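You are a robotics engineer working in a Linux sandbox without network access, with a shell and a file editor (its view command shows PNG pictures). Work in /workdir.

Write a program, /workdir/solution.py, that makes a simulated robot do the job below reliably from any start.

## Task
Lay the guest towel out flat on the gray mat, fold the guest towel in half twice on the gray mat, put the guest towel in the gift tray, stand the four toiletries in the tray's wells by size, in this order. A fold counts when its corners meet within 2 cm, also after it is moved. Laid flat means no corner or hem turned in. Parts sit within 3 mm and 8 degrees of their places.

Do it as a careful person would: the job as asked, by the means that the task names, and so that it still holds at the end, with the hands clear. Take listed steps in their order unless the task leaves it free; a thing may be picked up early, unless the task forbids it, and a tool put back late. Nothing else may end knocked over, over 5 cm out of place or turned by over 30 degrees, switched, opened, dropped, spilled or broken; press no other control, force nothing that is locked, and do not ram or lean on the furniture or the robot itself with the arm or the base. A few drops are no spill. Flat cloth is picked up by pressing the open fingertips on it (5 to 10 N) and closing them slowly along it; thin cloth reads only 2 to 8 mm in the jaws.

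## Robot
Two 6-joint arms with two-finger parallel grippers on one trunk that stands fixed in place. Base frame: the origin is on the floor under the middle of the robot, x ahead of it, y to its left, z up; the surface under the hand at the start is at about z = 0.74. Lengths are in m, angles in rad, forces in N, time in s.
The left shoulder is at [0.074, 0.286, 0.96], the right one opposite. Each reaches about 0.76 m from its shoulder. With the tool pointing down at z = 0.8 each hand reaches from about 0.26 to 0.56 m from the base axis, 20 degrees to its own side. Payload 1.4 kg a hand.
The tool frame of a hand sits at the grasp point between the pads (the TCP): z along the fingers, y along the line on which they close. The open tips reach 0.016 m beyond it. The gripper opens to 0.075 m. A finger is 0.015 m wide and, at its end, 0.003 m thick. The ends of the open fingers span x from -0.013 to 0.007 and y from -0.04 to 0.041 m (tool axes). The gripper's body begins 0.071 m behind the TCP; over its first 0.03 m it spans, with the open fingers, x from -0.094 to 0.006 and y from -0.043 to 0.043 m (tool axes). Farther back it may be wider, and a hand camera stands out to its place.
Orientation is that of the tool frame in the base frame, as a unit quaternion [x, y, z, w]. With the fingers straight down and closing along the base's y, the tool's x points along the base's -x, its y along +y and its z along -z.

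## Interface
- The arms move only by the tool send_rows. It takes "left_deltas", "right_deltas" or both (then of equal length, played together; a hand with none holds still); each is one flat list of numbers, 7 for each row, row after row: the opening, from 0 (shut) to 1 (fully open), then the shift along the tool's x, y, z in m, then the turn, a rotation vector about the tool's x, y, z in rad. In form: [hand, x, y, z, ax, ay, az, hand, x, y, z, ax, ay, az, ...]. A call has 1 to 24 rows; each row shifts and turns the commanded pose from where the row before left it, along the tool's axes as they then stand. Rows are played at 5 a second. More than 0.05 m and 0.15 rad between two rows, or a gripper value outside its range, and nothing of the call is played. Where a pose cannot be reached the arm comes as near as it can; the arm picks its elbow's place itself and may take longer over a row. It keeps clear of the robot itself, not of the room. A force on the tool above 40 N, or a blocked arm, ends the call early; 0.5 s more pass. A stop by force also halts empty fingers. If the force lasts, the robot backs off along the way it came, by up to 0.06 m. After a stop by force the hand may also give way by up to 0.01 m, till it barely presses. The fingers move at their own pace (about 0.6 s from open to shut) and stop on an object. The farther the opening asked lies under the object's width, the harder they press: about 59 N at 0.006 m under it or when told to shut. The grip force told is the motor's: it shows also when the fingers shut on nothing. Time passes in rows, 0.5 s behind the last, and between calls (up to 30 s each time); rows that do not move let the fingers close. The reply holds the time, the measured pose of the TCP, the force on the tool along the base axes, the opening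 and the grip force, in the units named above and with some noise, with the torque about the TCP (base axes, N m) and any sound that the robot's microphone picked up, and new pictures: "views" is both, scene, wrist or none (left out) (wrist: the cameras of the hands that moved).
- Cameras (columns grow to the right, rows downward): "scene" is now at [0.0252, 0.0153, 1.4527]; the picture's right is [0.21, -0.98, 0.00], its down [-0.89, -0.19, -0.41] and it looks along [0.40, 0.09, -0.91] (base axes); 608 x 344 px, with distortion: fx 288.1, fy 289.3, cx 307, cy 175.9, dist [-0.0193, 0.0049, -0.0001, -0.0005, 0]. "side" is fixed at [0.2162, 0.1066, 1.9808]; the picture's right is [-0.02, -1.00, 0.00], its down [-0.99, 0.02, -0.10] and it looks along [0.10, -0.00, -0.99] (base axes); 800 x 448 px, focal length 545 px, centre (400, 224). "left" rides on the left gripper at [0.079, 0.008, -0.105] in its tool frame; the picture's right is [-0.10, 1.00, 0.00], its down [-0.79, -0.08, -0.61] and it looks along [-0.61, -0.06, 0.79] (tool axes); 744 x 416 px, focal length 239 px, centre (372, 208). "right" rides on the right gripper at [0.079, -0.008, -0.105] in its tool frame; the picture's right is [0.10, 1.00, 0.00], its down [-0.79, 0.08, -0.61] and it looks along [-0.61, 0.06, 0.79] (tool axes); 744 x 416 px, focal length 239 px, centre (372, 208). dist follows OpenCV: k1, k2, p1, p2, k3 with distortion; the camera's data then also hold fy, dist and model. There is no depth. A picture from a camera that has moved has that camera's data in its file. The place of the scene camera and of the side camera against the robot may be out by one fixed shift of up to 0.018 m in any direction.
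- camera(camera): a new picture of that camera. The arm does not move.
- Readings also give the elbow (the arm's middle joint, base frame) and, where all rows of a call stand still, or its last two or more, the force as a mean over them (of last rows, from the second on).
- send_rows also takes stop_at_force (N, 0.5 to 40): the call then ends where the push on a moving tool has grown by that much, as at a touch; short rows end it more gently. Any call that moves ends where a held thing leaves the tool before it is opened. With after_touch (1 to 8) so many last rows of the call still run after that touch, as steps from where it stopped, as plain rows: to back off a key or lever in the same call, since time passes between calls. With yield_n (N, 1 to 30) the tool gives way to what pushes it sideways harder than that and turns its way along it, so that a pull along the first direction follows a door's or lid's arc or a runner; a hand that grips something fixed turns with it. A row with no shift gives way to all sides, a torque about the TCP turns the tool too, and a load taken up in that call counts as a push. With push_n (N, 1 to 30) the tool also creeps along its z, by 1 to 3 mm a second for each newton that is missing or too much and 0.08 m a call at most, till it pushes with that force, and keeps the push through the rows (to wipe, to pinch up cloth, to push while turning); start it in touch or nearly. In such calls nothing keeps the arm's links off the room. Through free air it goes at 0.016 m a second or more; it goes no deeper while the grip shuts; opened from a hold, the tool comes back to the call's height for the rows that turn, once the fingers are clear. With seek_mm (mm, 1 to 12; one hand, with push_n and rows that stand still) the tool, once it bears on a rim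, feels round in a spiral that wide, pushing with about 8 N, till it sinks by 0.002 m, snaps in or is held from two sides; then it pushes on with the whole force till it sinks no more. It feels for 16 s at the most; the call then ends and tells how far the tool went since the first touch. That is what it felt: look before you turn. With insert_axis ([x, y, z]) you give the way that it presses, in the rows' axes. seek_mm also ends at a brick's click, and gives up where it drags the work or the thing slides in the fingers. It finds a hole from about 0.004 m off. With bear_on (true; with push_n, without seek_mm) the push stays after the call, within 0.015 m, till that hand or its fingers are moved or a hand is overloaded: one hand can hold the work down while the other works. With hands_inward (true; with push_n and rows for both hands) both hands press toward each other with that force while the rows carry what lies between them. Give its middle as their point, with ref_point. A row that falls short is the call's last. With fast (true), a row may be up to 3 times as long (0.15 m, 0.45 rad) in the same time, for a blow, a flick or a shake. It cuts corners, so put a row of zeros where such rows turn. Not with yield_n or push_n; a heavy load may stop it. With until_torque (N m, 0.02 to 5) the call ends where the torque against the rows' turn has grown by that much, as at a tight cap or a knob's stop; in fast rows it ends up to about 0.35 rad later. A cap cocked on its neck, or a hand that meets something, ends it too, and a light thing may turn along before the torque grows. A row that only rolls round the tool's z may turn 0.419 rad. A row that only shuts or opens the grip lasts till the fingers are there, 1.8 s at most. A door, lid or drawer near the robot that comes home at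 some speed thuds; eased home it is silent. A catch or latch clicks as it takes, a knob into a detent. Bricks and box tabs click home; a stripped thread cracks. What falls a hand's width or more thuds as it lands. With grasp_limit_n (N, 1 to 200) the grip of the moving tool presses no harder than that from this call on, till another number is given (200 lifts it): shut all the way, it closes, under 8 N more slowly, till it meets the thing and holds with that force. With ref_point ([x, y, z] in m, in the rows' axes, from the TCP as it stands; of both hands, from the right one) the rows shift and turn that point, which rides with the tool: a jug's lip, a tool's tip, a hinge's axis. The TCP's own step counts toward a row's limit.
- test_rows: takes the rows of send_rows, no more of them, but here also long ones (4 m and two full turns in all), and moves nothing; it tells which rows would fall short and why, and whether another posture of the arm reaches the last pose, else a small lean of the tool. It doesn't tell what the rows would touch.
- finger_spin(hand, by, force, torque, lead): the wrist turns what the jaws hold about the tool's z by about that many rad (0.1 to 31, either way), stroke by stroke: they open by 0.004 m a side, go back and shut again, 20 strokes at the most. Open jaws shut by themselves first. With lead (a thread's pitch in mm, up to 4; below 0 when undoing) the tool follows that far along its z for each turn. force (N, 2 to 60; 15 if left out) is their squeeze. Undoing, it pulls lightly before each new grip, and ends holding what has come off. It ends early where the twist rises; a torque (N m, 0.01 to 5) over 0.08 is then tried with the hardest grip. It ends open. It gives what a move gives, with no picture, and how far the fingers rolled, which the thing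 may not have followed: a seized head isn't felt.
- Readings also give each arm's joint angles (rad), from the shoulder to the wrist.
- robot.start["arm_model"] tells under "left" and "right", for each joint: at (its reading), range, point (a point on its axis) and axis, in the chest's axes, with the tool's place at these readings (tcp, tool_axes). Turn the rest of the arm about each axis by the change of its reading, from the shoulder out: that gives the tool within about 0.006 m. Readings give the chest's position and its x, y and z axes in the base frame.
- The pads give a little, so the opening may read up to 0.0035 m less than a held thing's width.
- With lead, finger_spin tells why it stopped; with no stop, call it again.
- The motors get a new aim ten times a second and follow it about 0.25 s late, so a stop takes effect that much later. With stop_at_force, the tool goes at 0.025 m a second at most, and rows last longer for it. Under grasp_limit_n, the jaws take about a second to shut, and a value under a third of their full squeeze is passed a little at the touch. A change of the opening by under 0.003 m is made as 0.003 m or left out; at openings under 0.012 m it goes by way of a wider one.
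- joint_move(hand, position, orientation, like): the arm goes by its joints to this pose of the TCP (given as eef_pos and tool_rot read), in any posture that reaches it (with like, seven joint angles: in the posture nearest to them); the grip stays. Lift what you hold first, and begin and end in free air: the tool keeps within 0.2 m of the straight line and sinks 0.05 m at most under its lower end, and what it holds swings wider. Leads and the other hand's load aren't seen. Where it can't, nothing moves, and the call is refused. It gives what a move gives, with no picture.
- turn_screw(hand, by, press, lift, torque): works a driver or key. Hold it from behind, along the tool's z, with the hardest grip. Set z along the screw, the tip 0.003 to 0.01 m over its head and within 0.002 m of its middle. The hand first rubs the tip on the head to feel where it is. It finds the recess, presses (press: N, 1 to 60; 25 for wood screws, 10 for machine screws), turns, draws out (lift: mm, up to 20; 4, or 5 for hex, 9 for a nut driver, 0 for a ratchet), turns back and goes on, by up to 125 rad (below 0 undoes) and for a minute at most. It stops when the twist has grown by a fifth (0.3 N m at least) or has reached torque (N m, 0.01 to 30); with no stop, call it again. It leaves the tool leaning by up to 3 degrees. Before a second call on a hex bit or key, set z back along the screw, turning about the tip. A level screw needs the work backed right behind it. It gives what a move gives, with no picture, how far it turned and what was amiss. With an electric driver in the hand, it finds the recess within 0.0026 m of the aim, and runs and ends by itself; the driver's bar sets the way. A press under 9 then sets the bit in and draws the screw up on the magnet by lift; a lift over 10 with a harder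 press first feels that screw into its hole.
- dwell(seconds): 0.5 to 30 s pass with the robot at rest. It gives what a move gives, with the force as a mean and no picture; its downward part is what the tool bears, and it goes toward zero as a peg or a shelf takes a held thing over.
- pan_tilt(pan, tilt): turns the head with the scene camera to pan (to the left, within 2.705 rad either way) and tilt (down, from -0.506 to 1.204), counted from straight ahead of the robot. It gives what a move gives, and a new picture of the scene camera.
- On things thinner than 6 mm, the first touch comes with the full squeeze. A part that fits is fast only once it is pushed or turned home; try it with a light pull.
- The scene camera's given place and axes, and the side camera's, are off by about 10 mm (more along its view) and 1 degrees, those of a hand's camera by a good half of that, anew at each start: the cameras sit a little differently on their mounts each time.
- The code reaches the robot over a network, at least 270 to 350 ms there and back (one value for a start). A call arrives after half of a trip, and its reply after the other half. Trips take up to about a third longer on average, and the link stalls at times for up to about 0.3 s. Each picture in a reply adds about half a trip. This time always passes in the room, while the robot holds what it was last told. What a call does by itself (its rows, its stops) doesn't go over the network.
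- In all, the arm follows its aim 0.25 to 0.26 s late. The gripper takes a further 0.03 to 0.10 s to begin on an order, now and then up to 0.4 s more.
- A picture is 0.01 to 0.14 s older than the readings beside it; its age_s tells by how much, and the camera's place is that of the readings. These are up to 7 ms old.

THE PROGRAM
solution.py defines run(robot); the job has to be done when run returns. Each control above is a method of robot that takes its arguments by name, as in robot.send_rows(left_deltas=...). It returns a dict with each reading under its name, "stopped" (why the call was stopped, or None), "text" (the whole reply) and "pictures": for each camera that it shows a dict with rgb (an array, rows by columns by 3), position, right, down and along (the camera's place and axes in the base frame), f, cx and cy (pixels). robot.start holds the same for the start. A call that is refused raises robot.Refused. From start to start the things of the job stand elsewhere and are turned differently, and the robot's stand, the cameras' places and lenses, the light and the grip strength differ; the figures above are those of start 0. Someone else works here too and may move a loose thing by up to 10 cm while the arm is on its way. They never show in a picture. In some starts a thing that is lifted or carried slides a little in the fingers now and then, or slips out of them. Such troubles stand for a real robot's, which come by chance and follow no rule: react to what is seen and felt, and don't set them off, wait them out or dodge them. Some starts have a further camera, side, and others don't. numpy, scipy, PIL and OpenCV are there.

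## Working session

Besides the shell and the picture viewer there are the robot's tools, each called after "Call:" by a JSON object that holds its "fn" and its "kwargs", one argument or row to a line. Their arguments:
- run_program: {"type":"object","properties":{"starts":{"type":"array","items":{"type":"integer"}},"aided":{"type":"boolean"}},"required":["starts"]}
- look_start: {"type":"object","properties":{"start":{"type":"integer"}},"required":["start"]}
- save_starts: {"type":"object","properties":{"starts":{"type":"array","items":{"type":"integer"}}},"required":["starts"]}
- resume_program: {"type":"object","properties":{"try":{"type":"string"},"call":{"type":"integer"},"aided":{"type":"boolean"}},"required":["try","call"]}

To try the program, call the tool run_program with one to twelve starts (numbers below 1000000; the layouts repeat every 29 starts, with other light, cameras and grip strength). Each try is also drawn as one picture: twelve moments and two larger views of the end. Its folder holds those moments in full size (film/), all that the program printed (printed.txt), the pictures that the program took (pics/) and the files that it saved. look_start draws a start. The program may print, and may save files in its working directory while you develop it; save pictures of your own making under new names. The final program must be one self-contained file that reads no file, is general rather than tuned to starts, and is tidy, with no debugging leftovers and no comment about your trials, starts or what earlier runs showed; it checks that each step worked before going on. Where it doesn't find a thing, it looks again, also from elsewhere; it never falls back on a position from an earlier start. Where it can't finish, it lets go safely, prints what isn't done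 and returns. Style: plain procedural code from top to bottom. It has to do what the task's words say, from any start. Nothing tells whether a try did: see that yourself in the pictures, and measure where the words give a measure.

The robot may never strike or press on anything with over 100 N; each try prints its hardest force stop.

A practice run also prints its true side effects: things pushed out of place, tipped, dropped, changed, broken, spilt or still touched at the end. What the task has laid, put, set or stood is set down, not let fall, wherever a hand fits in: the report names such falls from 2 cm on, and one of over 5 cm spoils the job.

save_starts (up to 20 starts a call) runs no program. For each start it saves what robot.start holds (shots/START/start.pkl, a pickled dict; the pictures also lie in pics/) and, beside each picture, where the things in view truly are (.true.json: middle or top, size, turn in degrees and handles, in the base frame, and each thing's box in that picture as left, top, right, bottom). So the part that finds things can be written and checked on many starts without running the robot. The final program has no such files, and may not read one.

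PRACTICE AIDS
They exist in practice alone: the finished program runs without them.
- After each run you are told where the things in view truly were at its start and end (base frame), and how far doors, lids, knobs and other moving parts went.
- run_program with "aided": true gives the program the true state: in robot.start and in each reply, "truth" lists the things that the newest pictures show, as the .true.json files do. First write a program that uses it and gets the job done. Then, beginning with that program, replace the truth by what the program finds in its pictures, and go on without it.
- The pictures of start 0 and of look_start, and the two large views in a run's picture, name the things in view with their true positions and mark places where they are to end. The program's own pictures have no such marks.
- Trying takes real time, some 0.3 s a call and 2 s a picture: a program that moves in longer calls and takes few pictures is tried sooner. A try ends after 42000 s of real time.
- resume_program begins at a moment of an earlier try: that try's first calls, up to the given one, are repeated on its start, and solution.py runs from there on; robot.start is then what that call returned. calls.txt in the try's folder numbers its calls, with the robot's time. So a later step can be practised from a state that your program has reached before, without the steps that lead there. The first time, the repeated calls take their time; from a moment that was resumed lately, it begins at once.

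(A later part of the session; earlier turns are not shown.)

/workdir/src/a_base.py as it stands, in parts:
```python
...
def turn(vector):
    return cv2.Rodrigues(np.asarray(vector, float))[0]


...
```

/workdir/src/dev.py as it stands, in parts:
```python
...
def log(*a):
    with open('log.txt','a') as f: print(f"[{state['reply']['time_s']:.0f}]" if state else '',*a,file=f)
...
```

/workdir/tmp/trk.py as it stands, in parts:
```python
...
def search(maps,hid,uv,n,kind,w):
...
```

```bash
cd /workdir; cat src/d_survey.py src/e_tray.py
```

```text
# ---------------------------------------------------------------- the table

MAT, MAT_TOP = np.array([0.2, 0.45]), 0.7413
PARK = {"left": (np.array([0.09, 0.55, 0.98]), tool_axes(1.4)), "right": (np.array([0.26, -0.48, 0.98]), tool_axes(-0.4))}
TOUR = {"left": [(0.40, 0.30, 0.98, 0.0, 0.45), (0.33, 0.10, 0.94, -1.6, 0.0), (0.25, 0.50, 0.92, -0.6, 0.0),
                 (0.38, 0.46, 0.94, 1.8, 0.25)],
        "right": [(0.36, -0.33, 0.98, 0.0, 0.45), (0.33, -0.28, 0.94, 1.4, 0.0), (0.26, 0.04, 0.93, 0.2, 0.2),
                  (0.38, 0.10, 0.94, 2.2, 0.55)]}
ARM_SPREAD = np.array([0.012, 0.012, 0.012, 0.06, 0.05, 0.06, 0.03, 0.004, 0.007, 0.005, 0.01, 0.01, 0.01])
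PLAY = np.array([0.005] * 3 + [0.001] * 3)
HEAD_SPREAD = np.array([0.015] * 3 + [0.015] * 3)


def plan_grid(cell, low=(0.0, -0.6), high=(0.9, 1.0)):
    return np.stack(np.meshgrid(np.arange(low[0], high[0], cell), np.arange(low[1], high[1], cell), indexing="ij"), -1)


def in_frame(points, pose):
    """Points in the frame of something that lies at pose (x, y, heading)."""
    d = np.asarray(points)[..., :2] - pose[:2]
    return np.stack([d @ ray(pose[2]), d @ left_of(ray(pose[2]))], -1)


def from_frame(points, pose):
    points = np.asarray(points, float)
    return pose[:2] + points[..., :1] * ray(pose[2]) + points[..., 1:2] * left_of(ray(pose[2]))


def box_distance(local, half):
    d = np.abs(local) - half
    return length(np.maximum(d, 0)) + np.minimum(d.max(-1), 0)


def best_match(layers, grid, pattern, size, angles):
    """The pose at which a pattern (weights for each layer, by place in its own frame) fits best, and its score."""
    cell = grid[1, 0, 0] - grid[0, 0, 0]
    span = np.arange(-int(size / cell), int(size / cell) + 1) * cell
    local = np.stack(np.meshgrid(span, span, indexing="ij"), -1)
    best = -np.inf, None
    for angle in angles:
        weights = pattern(in_frame(local, np.array([0.0, 0.0, angle])))
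        score = sum(cv2.filter2D(layer, -1, w.astype(np.float32), borderType=cv2.BORDER_CONSTANT)
                    for layer, w in zip(layers, weights))
        if score.max() > best[0]:
            best = score.max(), np.append(grid[np.unravel_index(score.argmax(), score.shape)], angle)
    return best[1], best[0]


def share(mask):
    return mask / max(mask.sum(), 1)


def find_mat(view):
    grid = plan_grid(0.008)
    wood = sample(ramp(view["yellow"], 0.15, 0.3), project(view, at(grid, TABLE)))

    def pattern(local):
        d = box_distance(local, MAT)
        return [share((d > 0) & (d < 0.024)) - 0.5 * share((d < 0) & (d > -0.024)) - 2 * share(d < 0)]
    pose, score = best_match([wood], grid, pattern, 0.55, np.radians(np.arange(-20, 21, 2)))
    return pose if score > 0.25 else None


def rectangle_edges(pose, half, z, channel, inward, count=24):
    corners = at(from_frame(half * np.array([[1, 1], [-1, 1], [-1, -1], [1, -1]]), pose), z)
    return np.vstack([straight_edge(a, b, at(left_of(unit(b - a)), 0.0) * inward, channel, count=count)
                      for a, b in zip(corners, np.roll(corners, -1, 0))])


def calibrate(views, mat):
    """Fit the mat's place and the errors of both arms and of all cameras to the mat's edges."""
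    slots = {"scene": np.arange(3, 9), "left": np.arange(9, 22), "right": np.arange(22, 35)}
    home = {h: reading(h, state["robot"].start) for h in HANDS}
    home_lines = {h: joint_lines(h, *home[h]) for h in HANDS}

    def error_of(name, x):
        error = x[slots[name]]
        if name in HANDS:
            error[7:10] += home[name][0] + error[7:10] - true_pose(name, *home[name], error, home_lines[name])[0]
        return error

    def sights(with_tray):
        found = []
        for k, view in enumerate(views):
            own = 38 + 6 * k + np.arange(6)
            used = np.concatenate([np.arange(3), slots[view["name"]], own, [35, 36, 37]])
            bright = np.percentile(view["light"][view["yellow"] >= np.percentile(view["yellow"], 85)], 75)
            shaded = view["hidden"] | (view["light"] < bright - 0.6) | (view["maps"][TRAY] > 0.7)

            def posed(x, view=view, own=own):
                return nudged(placed(view, error_of(view["name"], x)), x[own] * (view["name"] in HANDS))
            found.append((lambda x, posed=posed, shaded=shaded: (
                {**posed(x), "hidden": shaded}, rectangle_edges(x[:3], MAT, MAT_TOP, WARM, 1, 50)), used))
            if with_tray:
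                found.append((lambda x, posed=posed, eye=posed(x)["p"]: (posed(x), tray_edges(x[35:38], eye)[::2]), used))
        return found
    spread = np.concatenate([[0.03] * 3, HEAD_SPREAD, ARM_SPREAD, ARM_SPREAD, [0.03] * 3, *[PLAY] * len(views)])
    x = np.append(mat, np.zeros(len(spread) - 3))
    centre = x.copy()
    x, counts = fit_outlines(sights(False), x, spread, (40, 28, 18, 11, 7, 4))
    state["mat"] = x[:3]
    tray = find_tray(placed(views[0], error_of("scene", x)))
    if tray is not None:
        x[35:38] = centre[35:38] = tray
        x = fit_outlines(sights(True), x, spread, (5, 4, 3), centre)[0]
    state['slack']=x[38:].reshape(-1,6); state['caltray']=x[35:38]
    names = np.array([view["name"] for view in views])
    if any(counts[names == name, 1].sum() < 0.3 * counts[names == name, 0].sum() for name in slots):
        return False
    state.update(mat=x[:3], head=error_of("scene", x), error={h: error_of(h, x) for h in HANDS})
    state["aim"] = {h: true_pose(h, *state["sent"][h]) for h in HANDS}
    state["counts"] = counts
    for name in slots:
        tints = []
        for view in (placed(view) for view in views if view["name"] == name):
            pixels = project(view, at(from_frame(plan_grid(0.02, -MAT + 0.03, MAT - 0.03), x[:3]), TABLE))
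            free = (sample(view["hidden"], pixels, 1.0) == 0) & (sample(view["light"], pixels) > 4.3)
            tint = np.column_stack([sample(view["red"], pixels[free]), sample(view["yellow"], pixels[free])])
            tints.append(tint[length(tint) < 0.15] + view["cast"])
        if len(np.vstack(tints)) > 20:
            state["cast"][name] = tuple(np.median(np.vstack(tints), 0))
    return True


def survey():
    """Show the mat to all cameras, and learn from its edges how arms and cameras really stand."""
    state["robot"].pan_tilt(pan=0.3, tilt=1.1)
    replies = []
    for stops in zip(*TOUR.values()):
        paths = {h: [step(stop[:3], tool_axes(stop[3], stop[4], bearing(h, stop)), JAW), step()]
                 for h, stop in zip(TOUR, stops)}
        if not move(paths, speed=0.1, views="wrist"):
            return False
        replies.append(state["reply"])
    move({h: [step(*PARK[h])] for h in HANDS}, speed=0.1)
    scene = look("scene")
    views = [scene]
    for hand in HANDS:
        lightest = np.max([reply["pictures"][hand]["rgb"] for reply in replies], 0)
        error = mount_error({**picture(hand, replies[0]), "rgb": lightest})
        if error is None:
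            return False
        state["mount"][hand] = error
        views += [seen(hand, reply) for reply in replies]
    mat = find_mat(scene)
    return mat is not None and calibrate(views, mat)


# ---------------------------------------------------------------- the tray

TRAY_HALF = np.array([0.127, 0.12])
BOARD_HALF = np.array([0.165, 0.135])
WALL, BOARD_TOP, FLOOR, STRIP_TOP, RIM = 0.005, 0.75, 0.7565, 0.769, 0.774
STRIP, WELL_LINE = 0.0507, 0.0862
WELLS = {"pot": (0.0818, 0.026), "vial": (0.0199, 0.0153), "tube": (-0.0381, 0.0193), "balm": (-0.092, 0.0113)}


def tray_edges(pose, seen_from, rough=False):
    """The tray's outline; its frame's x runs from the towel's compartment to the wells."""
    local = in_frame(seen_from, pose)
    rows = []
    for n in np.array([[1.0, 0, 0], [-1, 0, 0], [0, 1, 0], [0, -1, 0]]):
        t = at(left_of(n), 0.0)
        out, half = np.abs(n[:2]) @ TRAY_HALF, np.abs(t[:2]) @ TRAY_HALF
        beyond = local @ n[:2] - out
        a, b = n * out - t * half, n * out + t * half
        if rough:
            z = BOARD_TOP if beyond > 0 else RIM
            rows.append(straight_edge(a + UP * z, b + UP * z, n, TRAY))
            continue
        rows.append(straight_edge(a + UP * RIM, b + UP * RIM, n, LIGHT if beyond > 0 else TRAY, not 0 < beyond < 0.03))
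        a, b = n * (out - WALL) - t * (half - WALL), n * (out - WALL) + t * (half - WALL)
        a[0], b[0] = min(a[0], STRIP), min(b[0], STRIP)
        shown = local @ n[:2] < a @ n - 0.03
        rows.append(straight_edge(at(a, STRIP_TOP if n[0] > 0 else RIM), at(b, STRIP_TOP if n[0] > 0 else RIM), -n, LIGHT, shown))
        rows.append(straight_edge(at(a, FLOOR), at(b, FLOOR), n, LIGHT, shown))
    for along, radius in () if rough else WELLS.values():
        centre = np.array([WELL_LINE, along])
        n = at(ray(heading(centre - local) + np.linspace(-1.1, 1.1, 14)), 0.0)
        slant = length(centre - local) / (seen_from[2] - RIM)
        rows.append(edge(at(centre, STRIP_TOP) + n * radius, at(left_of(n), 0.0), -n, LIGHT, slant > 0.2))
        rows.append(edge(at(centre, FLOOR) + n * radius, at(left_of(n), 0.0), n, LIGHT, 0.2 < slant < 80 * radius)[3:-3])
    rows = np.vstack(rows)
    rows[:, :9] = (rows[:, :9].reshape(-1, 3) @ turn(UP * pose[2]).T).reshape(-1, 9)
    rows[:, :2] += pose[:2]
    return rows


def tray_solids(pose):
    """The tray as boxes that the hands keep clear of."""
    (u, v), wall = TRAY_HALF, WALL / 2
    boxes = [((0, 0), (u, v), FLOOR), (((u + STRIP) / 2, 0), ((u - STRIP) / 2, v), STRIP_TOP)]
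    for sign in (1, -1):
        boxes += [((sign * (u - wall), 0), (wall, v), RIM), ((0, sign * (v - wall)), (u, wall), RIM)]
    return {f"tray {k}": (np.append(from_frame(middle, pose), pose[2]), np.array(half), 0.0, top)
            for k, (middle, half, top) in enumerate(boxes)}


def fit_tray(view, pose, windows=(4, 3, 2), spread=(0.02, 0.02, 0.1)):
    pose, counts = fit_outlines([(lambda x: (view, tray_edges(x, view["p"])), range(3))], pose, spread, windows)
    return pose, counts[0]


def find_tray(view):
    grid = plan_grid(0.006, (0.1, -0.5), (0.85, 0.8))
    brown = sample(view["maps"][TRAY], project(view, at(grid, RIM - 0.005)))
    brown *= box_distance(in_frame(grid, state["mat"]), MAT) < 0.12

    def pattern(local):
        d = box_distance(local, TRAY_HALF)
        return [0.5 * share(d < 0) + 0.5 * share((d < 0) & (d > -0.02)) - share((d > 0) & (d < 0.02))]
    rough, score = best_match([brown], grid, pattern, 0.2, np.radians(np.arange(0, 90, 3)))
    if score < 0.4:
        return None
    fits = [fit_tray(view, rough + [0, 0, k * np.pi / 2], (6, 4, 3, 2)) for k in range(4)]
    pose, counts = max(fits, key=lambda fit: fit[1][1] / max(fit[1][0], 1))
    state['tray_scores']=[round(f[1][1]/f[1][0],2) for f in fits]
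    return pose if counts[1] > 0.3 * counts[0] else None


def find_board(view, tray):
    grid = plan_grid(0.005, (0.05, -0.5), (0.85, 0.8))
    pixels = project(view, at(grid, BOARD_TOP))
    light = sample(view["light"], pixels)
    on_mat = box_distance(in_frame(grid, state["mat"]), MAT) < 0
    bright = np.percentile(light[on_mat], 75)
    dark = ramp(bright - light, 0.3, 0.55) - 0.5
    dark *= (box_distance(in_frame(grid, tray), TRAY_HALF) > 0.01) & (box_distance(in_frame(grid, state["mat"]), MAT) < 0.02)

    def pattern(local):
        d = box_distance(local, BOARD_HALF)
        return [share((d < 0) & (d > -0.03)) + share(d < 0) - share((d > 0) & (d < 0.015))]
    pose, score = best_match([dark.astype(np.float32)], grid, pattern, 0.24, state["mat"][2] + np.radians(np.arange(-15, 16, 3)))
    return pose if score > 0.15 else None
```

```bash
cd /workdir; python3 tools/summ.py 018; cat tools/fake.py; ls runs | tail -30
```

```text
22 v0 L31 l5.3 L47 (C-) (BC) (-A) (AB) l4.2 L47 (BC) r4.6 l5.3 sw:16 h1:36 h2:33 L98 FLAT r4.9 l6.8 F1 0.6 1.8 l5.3 fold2 2.0/2.2 l8.7 moved 2.9/3.0
53 v1 L31 l5.5 L65 (BC) (C-) (-C) (AB) l4.9 L55 (CB) r4.9 l5.5 h1:32 sn:27 h2:35 L86 (CB) r2.9 l7.5 h1:33 sw:28 h2:36 L91
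71 v2 L31 l3.6 L64 (BC) r3.8 l4.0 h1:23 sw:24 h2:24 L89 (BC) r4.8 l6.4 h1:37 sn:30 h2:37 L100 FLAT r3.0 l3.8 F1 0.7 1.5 l7.8 fold2 3.0/3.4
108 v3 L31 l3.2 L44 (C-) r3.4 l6.1 h1:24 sn:22 h2:22 L81 (-C) (C-) (-A) (A-) FORCE#52 l3.2 MISS L28 (--) (-A) (A-) (--) l3.1 L38 (--) r5.0 l6.8 h1:20 sn:23 h2:22 L60
121 v4 L31 l4.9 L71 (BC) r4.9 l4.0 sw:21 h1:21 h2:21 L85 (BC) r4.7 l4.9 h1:23 sn:26 h2:23 L89 (BC) r5.2 l5.0 h1:36 sw:23 h2:35 L99 FLAT r4.7 l5.2 F1 0.5 1.6
173 v5 L31 l4.8 L46 (C-) (AC) (-A) (AB) l5.6 L44 (AD) r2.2 l5.6 h1:35 sn:34 h2:35 L99 FLAT r5.2 l4.4 F1 1.7 4.5 l7.0 fold2 4.3/6.3 l8.1 moved 15.0/15.1
176 v6 L31 l5.0 L65 (BC) r5.0 l5.3 h1:22 sw:24 h2:23 L86 (BC) r5.0 l4.0 h1:36 sn:33 h2:35 L100 FLAT r4.5 l5.3 F1 0.4 2.5 l6.5 fold2 3.0/4.1
220 v7 L31 l3.7 L67 (BC) (C-) (-A) (AB) l4.0 MISS L28 (-A) (A-) (A-) (--) l2.5 MISS L23 (-C) (-A) (-A) (CA) l6.3 MISS L23 (-C) (C-) (-A) (CA) l3.3 L37 (-A) (-A) (CA) (CA) l4.2 L37
240 v8 L31 l4.3 L69 (BC) r2.7 l5.1 sw:21 h1:22 h2:22 L79 (BC) r3.6 l4.9 h1:23 sn:23 h2:23 L86 (BC) r2.4 l3.9 h1:23 sw:23 h2:23 L88
273 v9 L31 FORCE#14 l4.4 L51 (BC) (C-) (AC) (-A) l4.8 L41 (DA) r7.0 l5.2 h1:36 sn:35 h2:35 L93 (DA) r3.3 l4.1 h1:35 sw:33 h2:35 L95
294 v10 L31 l3.2 L61 (BC) r2.8 l5.3 h1:21 sw:23 h2:21 L83 (BC) r6.2 l2.8 h1:29 sn:25 h2:25 L91 (BC) r3.2 l7.1 sw:20 h1:36 h2:35 L100 FLAT r5.2 l6.6 F1 0.9 1.2
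339 v11 L31 l3.6 L66 (BC) r6.8 l5.0 h1:29 sn:26 h2:26 L96 (BC) r4.0 l6.1 sw:23 h1:37 h2:35 L99 FLAT r5.0 l4.7 F1 1.4 2.8 l6.8 fold2 3.5/4.4 l7.2 moved 12.2/12.2
# offline smoke test: flat-shaded pictures, perfect arms, towel follows a script
import sys,pickle,numpy as np,os,json,importlib.util,cv2,copy,time
sys.path.insert(0,'/workdir/tools')
import viz
from scipy.spatial.transform import Rotation as Rot
class Fake:
    class Refused(Exception): pass
    def __init__(s,n,mod):
        s.start=pickle.load(open(f'/workdir/shots/{n%29}/start.pkl','rb')); s.m=mod; s.T=viz.truth(n)
        s.start['truth']=list(s.T.values()); s.r=dict(s.start); s.k=0; s.mount={}; s.releases=0; s.held=False; s.shut=False
        for h in('left','right'):
            p,R=s.pose(s.start,h); q=s.start['pictures'][h]; s.mount[h]=R.T@(np.array(q['position'])-p),R.T@np.column_stack([q['right'],q['down'],q['along']])
        s.head=dict(s.start['pictures']['scene']); s.mat=np.array(s.T['gray mat_top']['top'][:2])
    def pose(s,r,h): return np.array(r[h+'_eef_pos']),Rot.from_quat(r[h+'_tool_rot']).as_matrix()
    def towel(s):
        k=s.releases-1; m=s.m; f=lambda P:m.from_frame(np.array(P),m.state['place'])
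        if k<0:
            e=pickle.load(open('/workdir/tmp/rims.pkl','rb'))[0]; o=s.mat-[0.371,0.19]; return e[4][:,:2]+o,e[2][::3]+o
        if k==0: P=f([[0.06,0.15],[0.06,-0.18],[0.3,-0.06],[0.31,0.15]]); return P[[3,0,1,2]],P
        if k==1 and s.held and s.r['left_eef_pos'][2]>0.79 and s.r['right_eef_pos'][2]>0.79 and s.r['left_grip_width']<0.01 and s.r['right_grip_width']<0.01: P=f([[0.02,0.188],[0.02,-0.188],[0.155,-0.188],[0.155,0.188]])
        elif k==1: P=f([[0,0.188],[0,-0.188],[0.258,-0.188],[0.258,0.188]])
        elif k==2: P=f([[0.02,0.188],[0.02,-0.188],[0.15,-0.188],[0.15,0.188]])
        else: P=f([[0.025,0.188],[0.025,0.005],[0.155,0.005],[0.155,0.188]])
        return P,P
    def render(s,name,r):
        q=dict(s.head if name=='scene' else s.start['pictures'][name])
        if name!='scene':
            p,R=s.pose(r,name); cp,cR=s.mount[name]; A=R@cR; q.update(position=p+R@cp,right=A[:,0],down=A[:,1],along=A[:,2])
        q={k:(np.array(v) if isinstance(v,list) else v) for k,v in q.items()}
        if q.get('dist') is None: q.pop('dist',None)
        im=np.zeros_like(q['rgb']); im[:]=(200,155,105)
        def poly(P,col):
            P=np.concatenate([np.linspace(a,b,20) for a,b in zip(P,np.roll(P,-1,0))]); uv=viz.proj(q,P)-0.5; uv=np.clip(uv[np.isfinite(uv).all(1)],-9000,9000)
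            if len(uv)>2: cv2.fillPoly(im,[np.round(uv*16).astype(np.int32)],col,cv2.LINE_AA,4)
        poly(viz.rect(s.mat,[0.4,0.9],0,0.7413)[::30],(150,150,150))
        b=s.T['black prep board']; poly(viz.rect(b['centre'],b['size'],b['yaw'],0.75)[::30],(70,70,72))
        b=s.T['gift tray']; poly(viz.rect(b['centre'],b['size'],b['yaw'],0.774)[::30],(105,80,70))
        P=s.towel()[1]; poly(np.c_[P,np.full(len(P),0.745)],(160,135,200))
        if name!='scene':
            for side in(1,-1):
                uv=viz.proj(q,p+s.m.finger_points(r[name+'_grip_width']+0.002,side)@R.T)-0.5; cv2.fillConvexPoly(im,cv2.convexHull(np.round(uv).astype(np.int32)),(35,35,35))
        q['rgb']=im; return q
    def done(s,r,cams):
        r['pictures']={c:s.render(c,r) for c in cams}; t=copy.deepcopy(s.start['truth'])
        for x in t:
            if x['name']=='guest towel': x['own_corners']=np.c_[s.towel()[0],np.full(4,0.743)].tolist(); x['lies_open']=1.0 if s.releases==2 else 0.4
        r['truth']=t; s.r=r; return r
    def pan_tilt(s,pan,tilt):
        a=np.array([np.cos(pan)*np.cos(tilt),np.sin(pan)*np.cos(tilt),-np.sin(tilt)]); r=np.array([np.sin(pan),-np.cos(pan),0])
        s.head.update(along=a,right=r,down=np.cross(a,r)); return s.done(dict(s.r),['scene'])
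    def camera(s,camera): return s.done(dict(s.r),[camera])
    def send_rows(s,**k):
        r=dict(s.r); lim=3 if k.get('fast') else 1; s.k+=1; hs=[h for h in('left','right') if h+'_deltas' in k]; r['stopped']=None; r['text']=''
        for h in hs:
            p,R=s.pose(r,h)
            rows=np.array(k[h+'_deltas']).reshape(-1,7); assert 1<=len(rows)<=24
            bad=9;room=9
            for row in rows:
                assert np.linalg.norm(row[1:4])<=0.05*lim+1e-9 and np.linalg.norm(row[4:])<=0.15*lim+1e-9
                p=p+R@row[1:4];R=R@Rot.from_rotvec(row[4:]).as_matrix()
                bad=min(bad,s.m.reach_margin(h,p,R)); room=min(room,s.m.clearance(p+s.m.hand_points(h,row[0]*0.075)@R.T).min())
            if bad<0 or room<0: print('  call',s.k,h,'margin',round(float(bad),3),'room',round(float(room),3),p.round(3),s.m.joint_angles(h,p,R)[0].round(1))
            if 'push_n' in k: p=p+R[:,2]*(0.7445-p[2]-0.016*R[2,2])/R[2,2]; s.held=True
            r[h+'_eef_pos']=p.tolist();r[h+'_tool_rot']=Rot.from_matrix(R).as_quat().tolist();r[h+'_grip_width']=max(0.005,row[0]*0.075)
        if s.held and 'push_n' not in k and row[0]>0.1 and all(r[h+'_grip_width']>0.01 for h in('left','right')) and s.shut: s.held=False; s.releases+=1
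        s.shut=any(r[h+'_grip_width']<0.01 for h in('left','right'))
        r['time_s']+=len(rows)*0.2+0.9
        return s.done(r,{'wrist':hs,'scene':['scene'],'both':hs+['scene']}.get(k.get('views'),[]))
for n in map(int,sys.argv[1:]):
    d=f'/workdir/tmp/fake_start{n}'; os.system(f'rm -rf {d}; mkdir -p {d}/pics'); os.chdir(d); t0=time.time()
    sp=importlib.util.spec_from_file_location('sol','/workdir/solution.py');m=importlib.util.module_from_spec(sp);sp.loader.exec_module(m)
    f=Fake(n,m); m.run(f); print(n,'ok sim',round(f.r['time_s']),'calls',f.k,'real',round(time.time()-t0)); sys.stdout.flush(); os.system('grep -E "${PAT:-MISS}" log.txt | grep -v TOWEL')
016_start296
016_start3
016_start327
016_start34
016_start68
016_start99
017_start106
017_start11
017_start138
017_start171
017_start198
017_start213
017_start253
017_start284
017_start318
017_start345
017_start43
017_start75
018_start108
018_start121
018_start173
018_start176
018_start22
018_start220
018_start240
018_start273
018_start294
018_start339
018_start53
018_start71
```

```bash
cd /workdir; cat tools/plan.py | head -50; cat tools/lg.py; cat tools/summ.py; python3 tools/plan.py tmp/m1.png 6 'look[12]' 018
```

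```text
# montage of scene pictures in plan view at logged tags; usage: plan.py out cols TAGREGEX run [run...]   (run may be NNN for all starts)
import sys,re; sys.path.insert(0,'/workdir/tools')
from env import *
load_src('a_base','b_move','c_see','d_survey',g=globals())
ims=[];labs=[];runs=[]
for a in sys.argv[4:]: runs+=[a] if '_' in a else sorted((os.path.basename(d) for d in glob.glob(f'/workdir/runs/{a}_start*')),key=lambda s:int(s.split('start')[-1]))
for run in runs:
    tr=trace(run); n=0; state.update({k:v for k,v in tr[-1]['st'].items()}); m=state['mat']
    for l in open(f'/workdir/runs/{run}/log.txt'):
        if l.startswith('  #'): n=int(l.split()[0][1:])
        t=re.match(r"\[\d+\] ([\w ]+?) TOWEL",l)
        if not t or not re.fullmatch(sys.argv[3],t.group(1)): continue
        r=full_reply(run,tr[n])
        if 'scene' not in r['pictures']: continue
        v=picture('scene',r); lo=[-0.27,-0.45 if t.group(1) in('moved','laid4') else -0.2]
        g=plan_grid(0.002,m[:2]+lo,m[:2]+lo+[0.46,0.62])[::-1,::-1]
        px=project(v,at(g,0.745)).astype(np.float32); im=cv2.remap(v['rgb'],px[...,0],px[...,1],cv2.INTER_CUBIC)
        T=things(r).get('guest towel')
        if T:
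            for c,nm in zip(T['own_corners'],'ABCD'):
                q=on_level(v,project(v,c),0.745)[:2]; q=((g[0,0]-q)/0.002)[::-1].astype(int)
                cv2.circle(im,tuple(map(int,q)),2,(255,0,0),-1); cv2.putText(im,nm,(int(q[0])+3,int(q[1])-3),0,0.4,(255,255,0))
        ims.append(im); labs.append(f"{run[9:]} {t.group(1)} #{n} {T and T['lies_open']}")
montage(ims,sys.argv[1],int(sys.argv[2]),labels=labs)
import sys,re
for run in sys.argv[2:]:
    print('==',run)
    for l in open(f'/workdir/runs/{run}/log.txt'):
        if re.search(sys.argv[1],l):
            l=re.sub(r'np\.float64\(([-\d.e]+)\)',lambda m:'%.3f'%float(m.group(1)),l.rstrip()); l=re.sub(r'array\(|\)|\'','',l); l=re.sub(r' +',' ',l)
            l=re.sub(r'(?<![\d])0\.','.',l); l=re.sub(r' edges .*','',l); print(l[:210])
import sys,re,glob,os,numpy as np
for d in sorted(glob.glob(f'/workdir/runs/{sys.argv[1]}_start*'),key=lambda s:int(s.split('start')[-1])):
    out=[]
    for l in open(d+'/log.txt'):
        m=re.match(r'\[(\d+)\] ([\w ]+?) TOWEL (\[\[.*\]\]) open ([\d.]+)',l)
        if m:
            c=np.array(eval(m.group(3))); t=m.group(2)
            if t.startswith('look'): out.append(f'L{float(m.group(4))*100:.0f}')
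            elif t in('hung1','seesaw','shaken','hung2'): out.append(f'{t[0]+t[-1]}:{np.linalg.norm(c[0]-c[3])*100:.0f}')
            elif t=='fold1': 
                e=sorted(np.linalg.norm((c-np.roll(c,-1,0))[:,:2],axis=1))[:2]; out.append('F1 %.1f %.1f'%(e[0]*100,e[1]*100))
            elif t in('fold2','moved'): out.append('%s %.1f/%.1f'%(t,*[100*np.linalg.norm((c[:,None]-c)[...,:k],axis=-1).max() for k in(2,3)]))
        elif re.match(r'\[\d+\] closed',l): out.append(l.split()[2][0]+'%.1f'%(float(re.search(r'\] ([\d.]+) \[',l).group(1))*1000))
        elif re.match(r'\[\d+\] pair',l): out.append('('+l.split()[2]+')')
        elif re.match(r'\[\d+\] (MISS|FLAT)',l): out.append(l.split()[1])
        elif 'passed its limit' in l: out.append('FORCE'+l.split()[0])
    print(os.path.basename(d)[9:],'v%d'%(int(d.split('start')[-1])//29%12),' '.join(out))
```

View /workdir/tmp/m1.png

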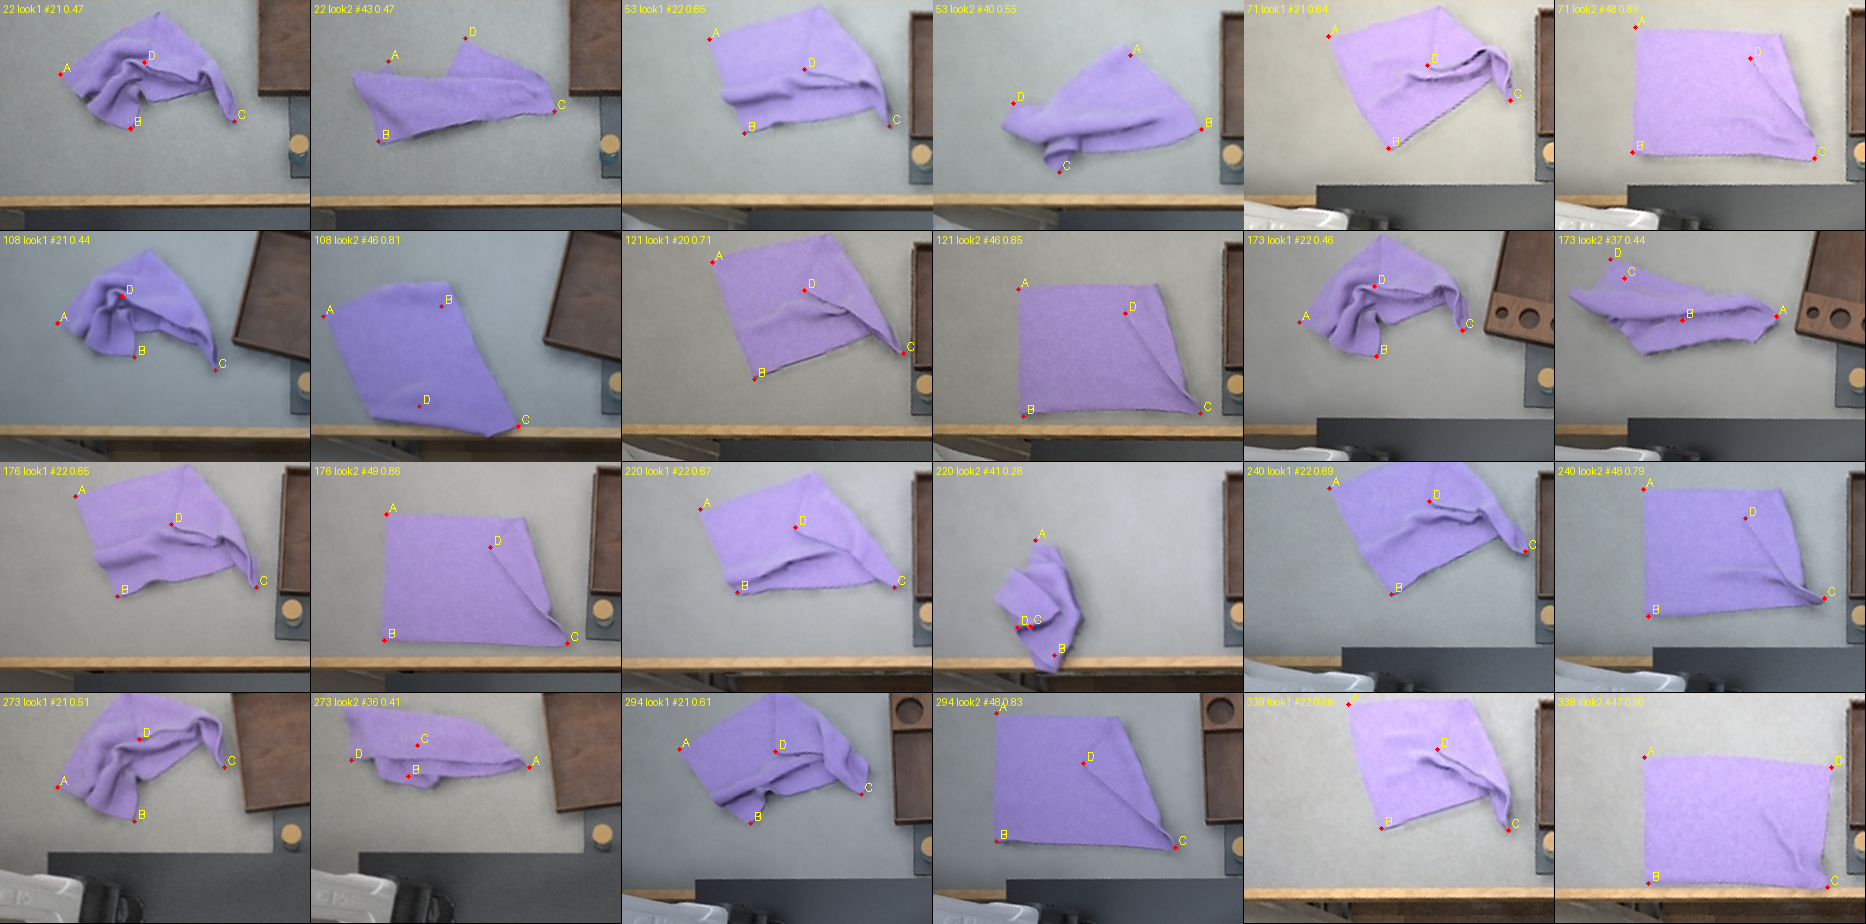

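```bash
cd /workdir; for s in 22 108 173 273 294 53 71 121 176 220 240 339; do echo -n "$s "; grep -m1 "anchor" runs/018_start$s/log.txt | cut -c1-75 | tr '\n' ' '; grep -m1 "look0" runs/018_start$s/log.txt | python3 -c "
import sys,re,numpy as np
c=np.array(eval(re.search(r'(\[\[.*\]\])',sys.stdin.read()).group(1))); print('C',c[2,:2].round(3),'mean',c.mean(0)[:2].round(3))"; done; python3 tools/lg.py 'pair' 018_start22 018_start173 018_start273 018_start220 018_start53 | awk '/==/{c=0} {c++; if(c<6) print}'
```

```text
22 [32] anchor [0.3553 0.095  0.2067] 0.0 [0.2067 0.     0.    ] C [0.344 0.229] mean [0.395 0.344]
108 [31] anchor [0.386  0.2261 0.1897] 0.0 [0.1897 0.     0.    ] C [0.394 0.329] mean [0.445 0.444]
173 [31] anchor [0.3549 0.2235 0.1933] 0.0 [0.1933 0.     0.    ] C [0.294 0.329] mean [0.345 0.444]
273 [30] anchor [0.3549 0.1794 0.1946] 0.0 [0.1946 0.     0.    ] C [0.244 0.279] mean [0.295 0.393]
294 [31] anchor [0.3552 0.1664 0.2032] 0.0 [0.2032 0.     0.    ] C [0.294 0.329] mean [0.345 0.444]
53 [31] anchor [0.3544 0.2304 0.1951] 0.0 [0.1951 0.     0.    ] C [0.344 0.429] mean [0.395 0.544]
71 [31] anchor [0.3553 0.1231 0.2029] 0.0 [0.2029 0.     0.    ] C [0.294 0.329] mean [0.345 0.444]
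121 [30] anchor [0.3541 0.1693 0.1923] 0.0 [0.1923 0.     0.    ] C [0.344 0.379] mean [0.395 0.493]
176 [30] anchor [0.3551 0.1473 0.2012] 0.0 [0.2012 0.     0.    ] C [0.344 0.329] mean [0.395 0.444]
220 [33] anchor [0.3808 0.1197 0.2057] 0.0 [0.2057 0.     0.    ] C [0.394 0.329] mean [0.445 0.444]
240 [31] anchor [0.3547 0.1672 0.1974] 0.0 [0.1974 0.     0.    ] C [0.294 0.379] mean [0.345 0.493]
339 [31] anchor [0.3837 0.1173 0.2024] 0.0 [0.2024 0.     0.    ] C [0.394 0.329] mean [0.445 0.444]
== 018_start22
[48] pair C- 1.04 .47 .26627053911388726
[48] pair BC 1.67 17.81 .20847062143141437
[48] pair -A 1.93 72.77 .23024334952393327
[48] pair AB 2.18 .8 .17491712323268999
== 018_start173
[47] pair C- 1.36 1.01 .2536217656274794
[47] pair AC 1.71 .72 .32430232808291737
[47] pair -A 2.06 119.91 .23518503353742576
[47] pair AB 2.34 32.22 .16308280105516967
== 018_start273
[46] pair BC 1.18 28.41 .20820182516010777
[46] pair C- 1.59 .48 .24123018053303386
[46] pair AC 1.91 .5 .3306780912004909
[46] pair -A 2.21 98.23 .24482646915723819
== 018_start220
[49] pair BC 1.36 .3 .32674148802991054
[49] pair C- 1.39 .87 .2792561548113133
[49] pair -A 1.99 104.22 .23974152748324623
[49] pair AB 3.49 61.99 .1772794404323301
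== 018_start53
[47] pair BC .26 12.98 .2863424523188976
[47] pair C- 1.1 10.54 .2713890196747101
[47] pair -C 1.49 12.98 .33934643065752174
[47] pair AB 1.76 106.81 .19686543627564512
```

```bash
cd /workdir; cat > tools/f1.py <<'E'
# fold-1 table: lower/upper corner positions (cm, relative to the lower corner at the 2nd hover) at each tag
import sys,re,glob,os,numpy as np
np.set_printoptions(precision=1,suppress=True,linewidth=200)
for d in sorted(glob.glob(f'/workdir/runs/{sys.argv[1]}_start*'),key=lambda s:int(s.split('start')[-1])):
    L=open(d+'/log.txt').read().split('FLAT')
    if len(L)<2 or 'fold1' not in L[1]: continue
    tags=[];far={};turn=[]
    for l in L[1].split('\n'):
        m=re.match(r'\[(\d+)\] ([\w ]+?) TOWEL (\[\[.*\]\]) open',l)
        if m: tags.append((m.group(2),np.array(eval(m.group(3)))*100))
        if re.match(r'\[\d+\] set',l): turn.append(re.findall(r'\[([^\]]*)\]',l)[1:])
        if m and m.group(2)=='fold1': break
    hov=[c for t,c in tags if t=='hover'][-1]; low=np.argsort(hov[:,2])[:2]; up=np.argsort(hov[:,2])[2:]
    for k,name in enumerate(('R','L')):
        lo=low[np.argsort(hov[low,1])[k]]; u=up[np.argsort(hov[up,1])[k]]; o=hov[lo,:2]
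        s=' '.join('%s(%+.1f,%+.1f)'%(t[:4],*(c[lo,:2]-o)) for t,c in tags)
        print(d.split('start')[-1],name,o,s,'| top',' '.join('(%+.1f,%+.1f)'%(*(c[u,:2]-o),) for t,c in tags[-3:]),'gap',(tags[-1][1][u]-tags[-1][1][lo]),np.array(turn[k][2].split(),float).round(2).tolist())
E
python3 tools/f1.py 018
```

```text
22 R [41.6  9.8] hove(+0.1,-0.1) hove(+0.0,+0.0) over(+0.4,+0.1) pinn(+0.6,+0.2) open(+0.6,+0.8) fold(+0.6,+0.8) | top (-2.0,+1.3) (+0.5,+2.9) (+1.7,+2.2) gap [1.1 1.4 1.5] [-4.69, 0.2, 0.0]
22 L [42.8 47.3] hove(-0.4,-0.3) hove(+0.0,+0.0) over(+2.3,+0.3) pinn(+2.4,+0.3) open(+2.7,+1.0) fold(+2.7,+1.0) | top (-1.4,+0.3) (+0.7,+0.6) (+3.3,+1.2) gap [0.6 0.2 1.2] [-4.69, 0.0, 0.0]
71 R [42.9 13.6] hove(+0.3,-0.4) hove(+0.0,+0.0) over(+0.6,+0.3) pinn(+0.8,+0.6) open(+0.5,+1.3) fold(+0.5,+1.3) | top (-2.3,+1.3) (+1.4,+2.5) (+1.4,+2.5) gap [0.9 1.2 0.7] [-4.68, 0.25, 0.2]
71 L [41.6 51.1] hove(-0.6,-0.6) hove(+0.0,+0.0) over(+1.3,-0.5) pinn(+1.1,-0.4) open(+0.9,+0.5) fold(+0.8,+0.6) | top (-2.2,+0.1) (-1.1,+1.5) (+0.3,+1.1) gap [-0.5  0.5  1.1] [-4.68, 0.0, 0.0]
121 R [40.4 17.4] hove(+0.2,-0.3) hove(+0.0,+0.0) over(+0.1,+0.3) pinn(+0.2,+0.4) open(+0.0,+0.8) fold(+0.0,+0.8) | top (-1.7,+1.9) (+0.9,+1.9) (+1.0,+2.0) gap [1.  1.2 1. ] [1.56, 0.5, 0.0]
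121 L [41.  54.8] hove(-0.3,-0.6) hove(+0.0,+0.0) over(+2.6,+0.3) pinn(+2.7,+0.5) open(+3.0,+1.0) fold(+3.0,+1.0) | top (-2.0,+0.2) (-0.1,+0.4) (+2.7,+1.4) gap [-0.3  0.4  1.4] [1.56, 0.0, 0.0]
173 R [41.5 23.9] hove(-0.1,-0.1) hove(+0.0,+0.0) over(+1.0,+0.2) pinn(+1.1,+0.3) open(+1.3,+0.8) fold(+1.3,+0.8) | top (-2.1,+2.5) (+0.7,+4.5) (+4.5,+4.0) gap [3.2 3.2 0.4] [-4.65, 0.65, 0.2]
173 L [40.3 61.5] hove(-0.1,-0.2) hove(+0.0,+0.0) over(+0.7,-0.1) pinn(+0.7,-0.1) open(+0.3,+0.7) fold(+0.2,+0.7) | top (-1.5,+0.2) (-0.7,+2.2) (-0.7,+2.1) gap [-0.9  1.4  1.1] [-4.65, 0.0, 0.0]
176 R [40.2 14.1] hove(+0.0,+0.0) hove(+0.0,+0.0) over(+0.4,+0.2) pinn(+0.4,+0.4) open(+0.3,+0.6) fold(+0.3,+0.6) | top (-2.0,+1.5) (+1.1,+1.9) (+2.5,+1.8) gap [2.2 1.2 0.7] [-4.71, 0.35, 0.0]
176 L [40.2 51.6] hove(+0.0,-0.1) hove(+0.0,+0.0) over(+0.7,+0.1) pinn(+0.7,+0.1) open(+0.5,+0.9) fold(+0.4,+0.8) | top (-1.9,+0.1) (+0.4,+1.0) (+0.8,+1.0) gap [0.4 0.2 1.7] [-4.71, 0.0, 0.0]
294 R [43.9 19.1] hove(+0.2,-0.4) hove(+0.0,+0.0) over(+1.3,+0.3) pinn(+1.5,+0.4) open(+1.4,+0.6) fold(+1.4,+0.6) | top (-2.0,+0.7) (+0.3,+1.0) (+0.3,+1.0) gap [-1.1  0.4  1.3] [-4.66, 0.5, 0.2]
294 L [41.5 56.4] hove(-0.6,-0.6) hove(+0.0,+0.0) over(+2.6,+0.3) pinn(+2.9,+0.4) open(+3.1,+0.7) fold(+3.2,+0.7) | top (-2.1,-0.5) (-0.1,-0.2) (+2.3,+0.7) gap [-0.9  0.   1.3] [-4.66, 0.0, 0.0]
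339 R [44.  11.7] hove(+0.0,-0.1) hove(+0.0,+0.0) over(+0.1,+0.3) pinn(+0.2,+0.5) open(+0.1,+0.7) fold(+0.1,+0.7) | top (-2.4,+1.5) (+1.0,+2.4) (+2.5,+2.2) gap [2.4 1.5 1.2] [1.55, 0.2, 0.2]
339 L [45.1 49.1] hove(-0.4,-0.2) hove(+0.0,+0.0) over(+2.2,+0.2) pinn(+2.2,+0.1) open(+1.6,+0.6) fold(+1.7,+0.7) | top (-1.8,+0.3) (-0.4,+1.3) (+0.4,+1.3) gap [-1.3  0.6  1.8] [1.55, 0.0, 0.0]
```

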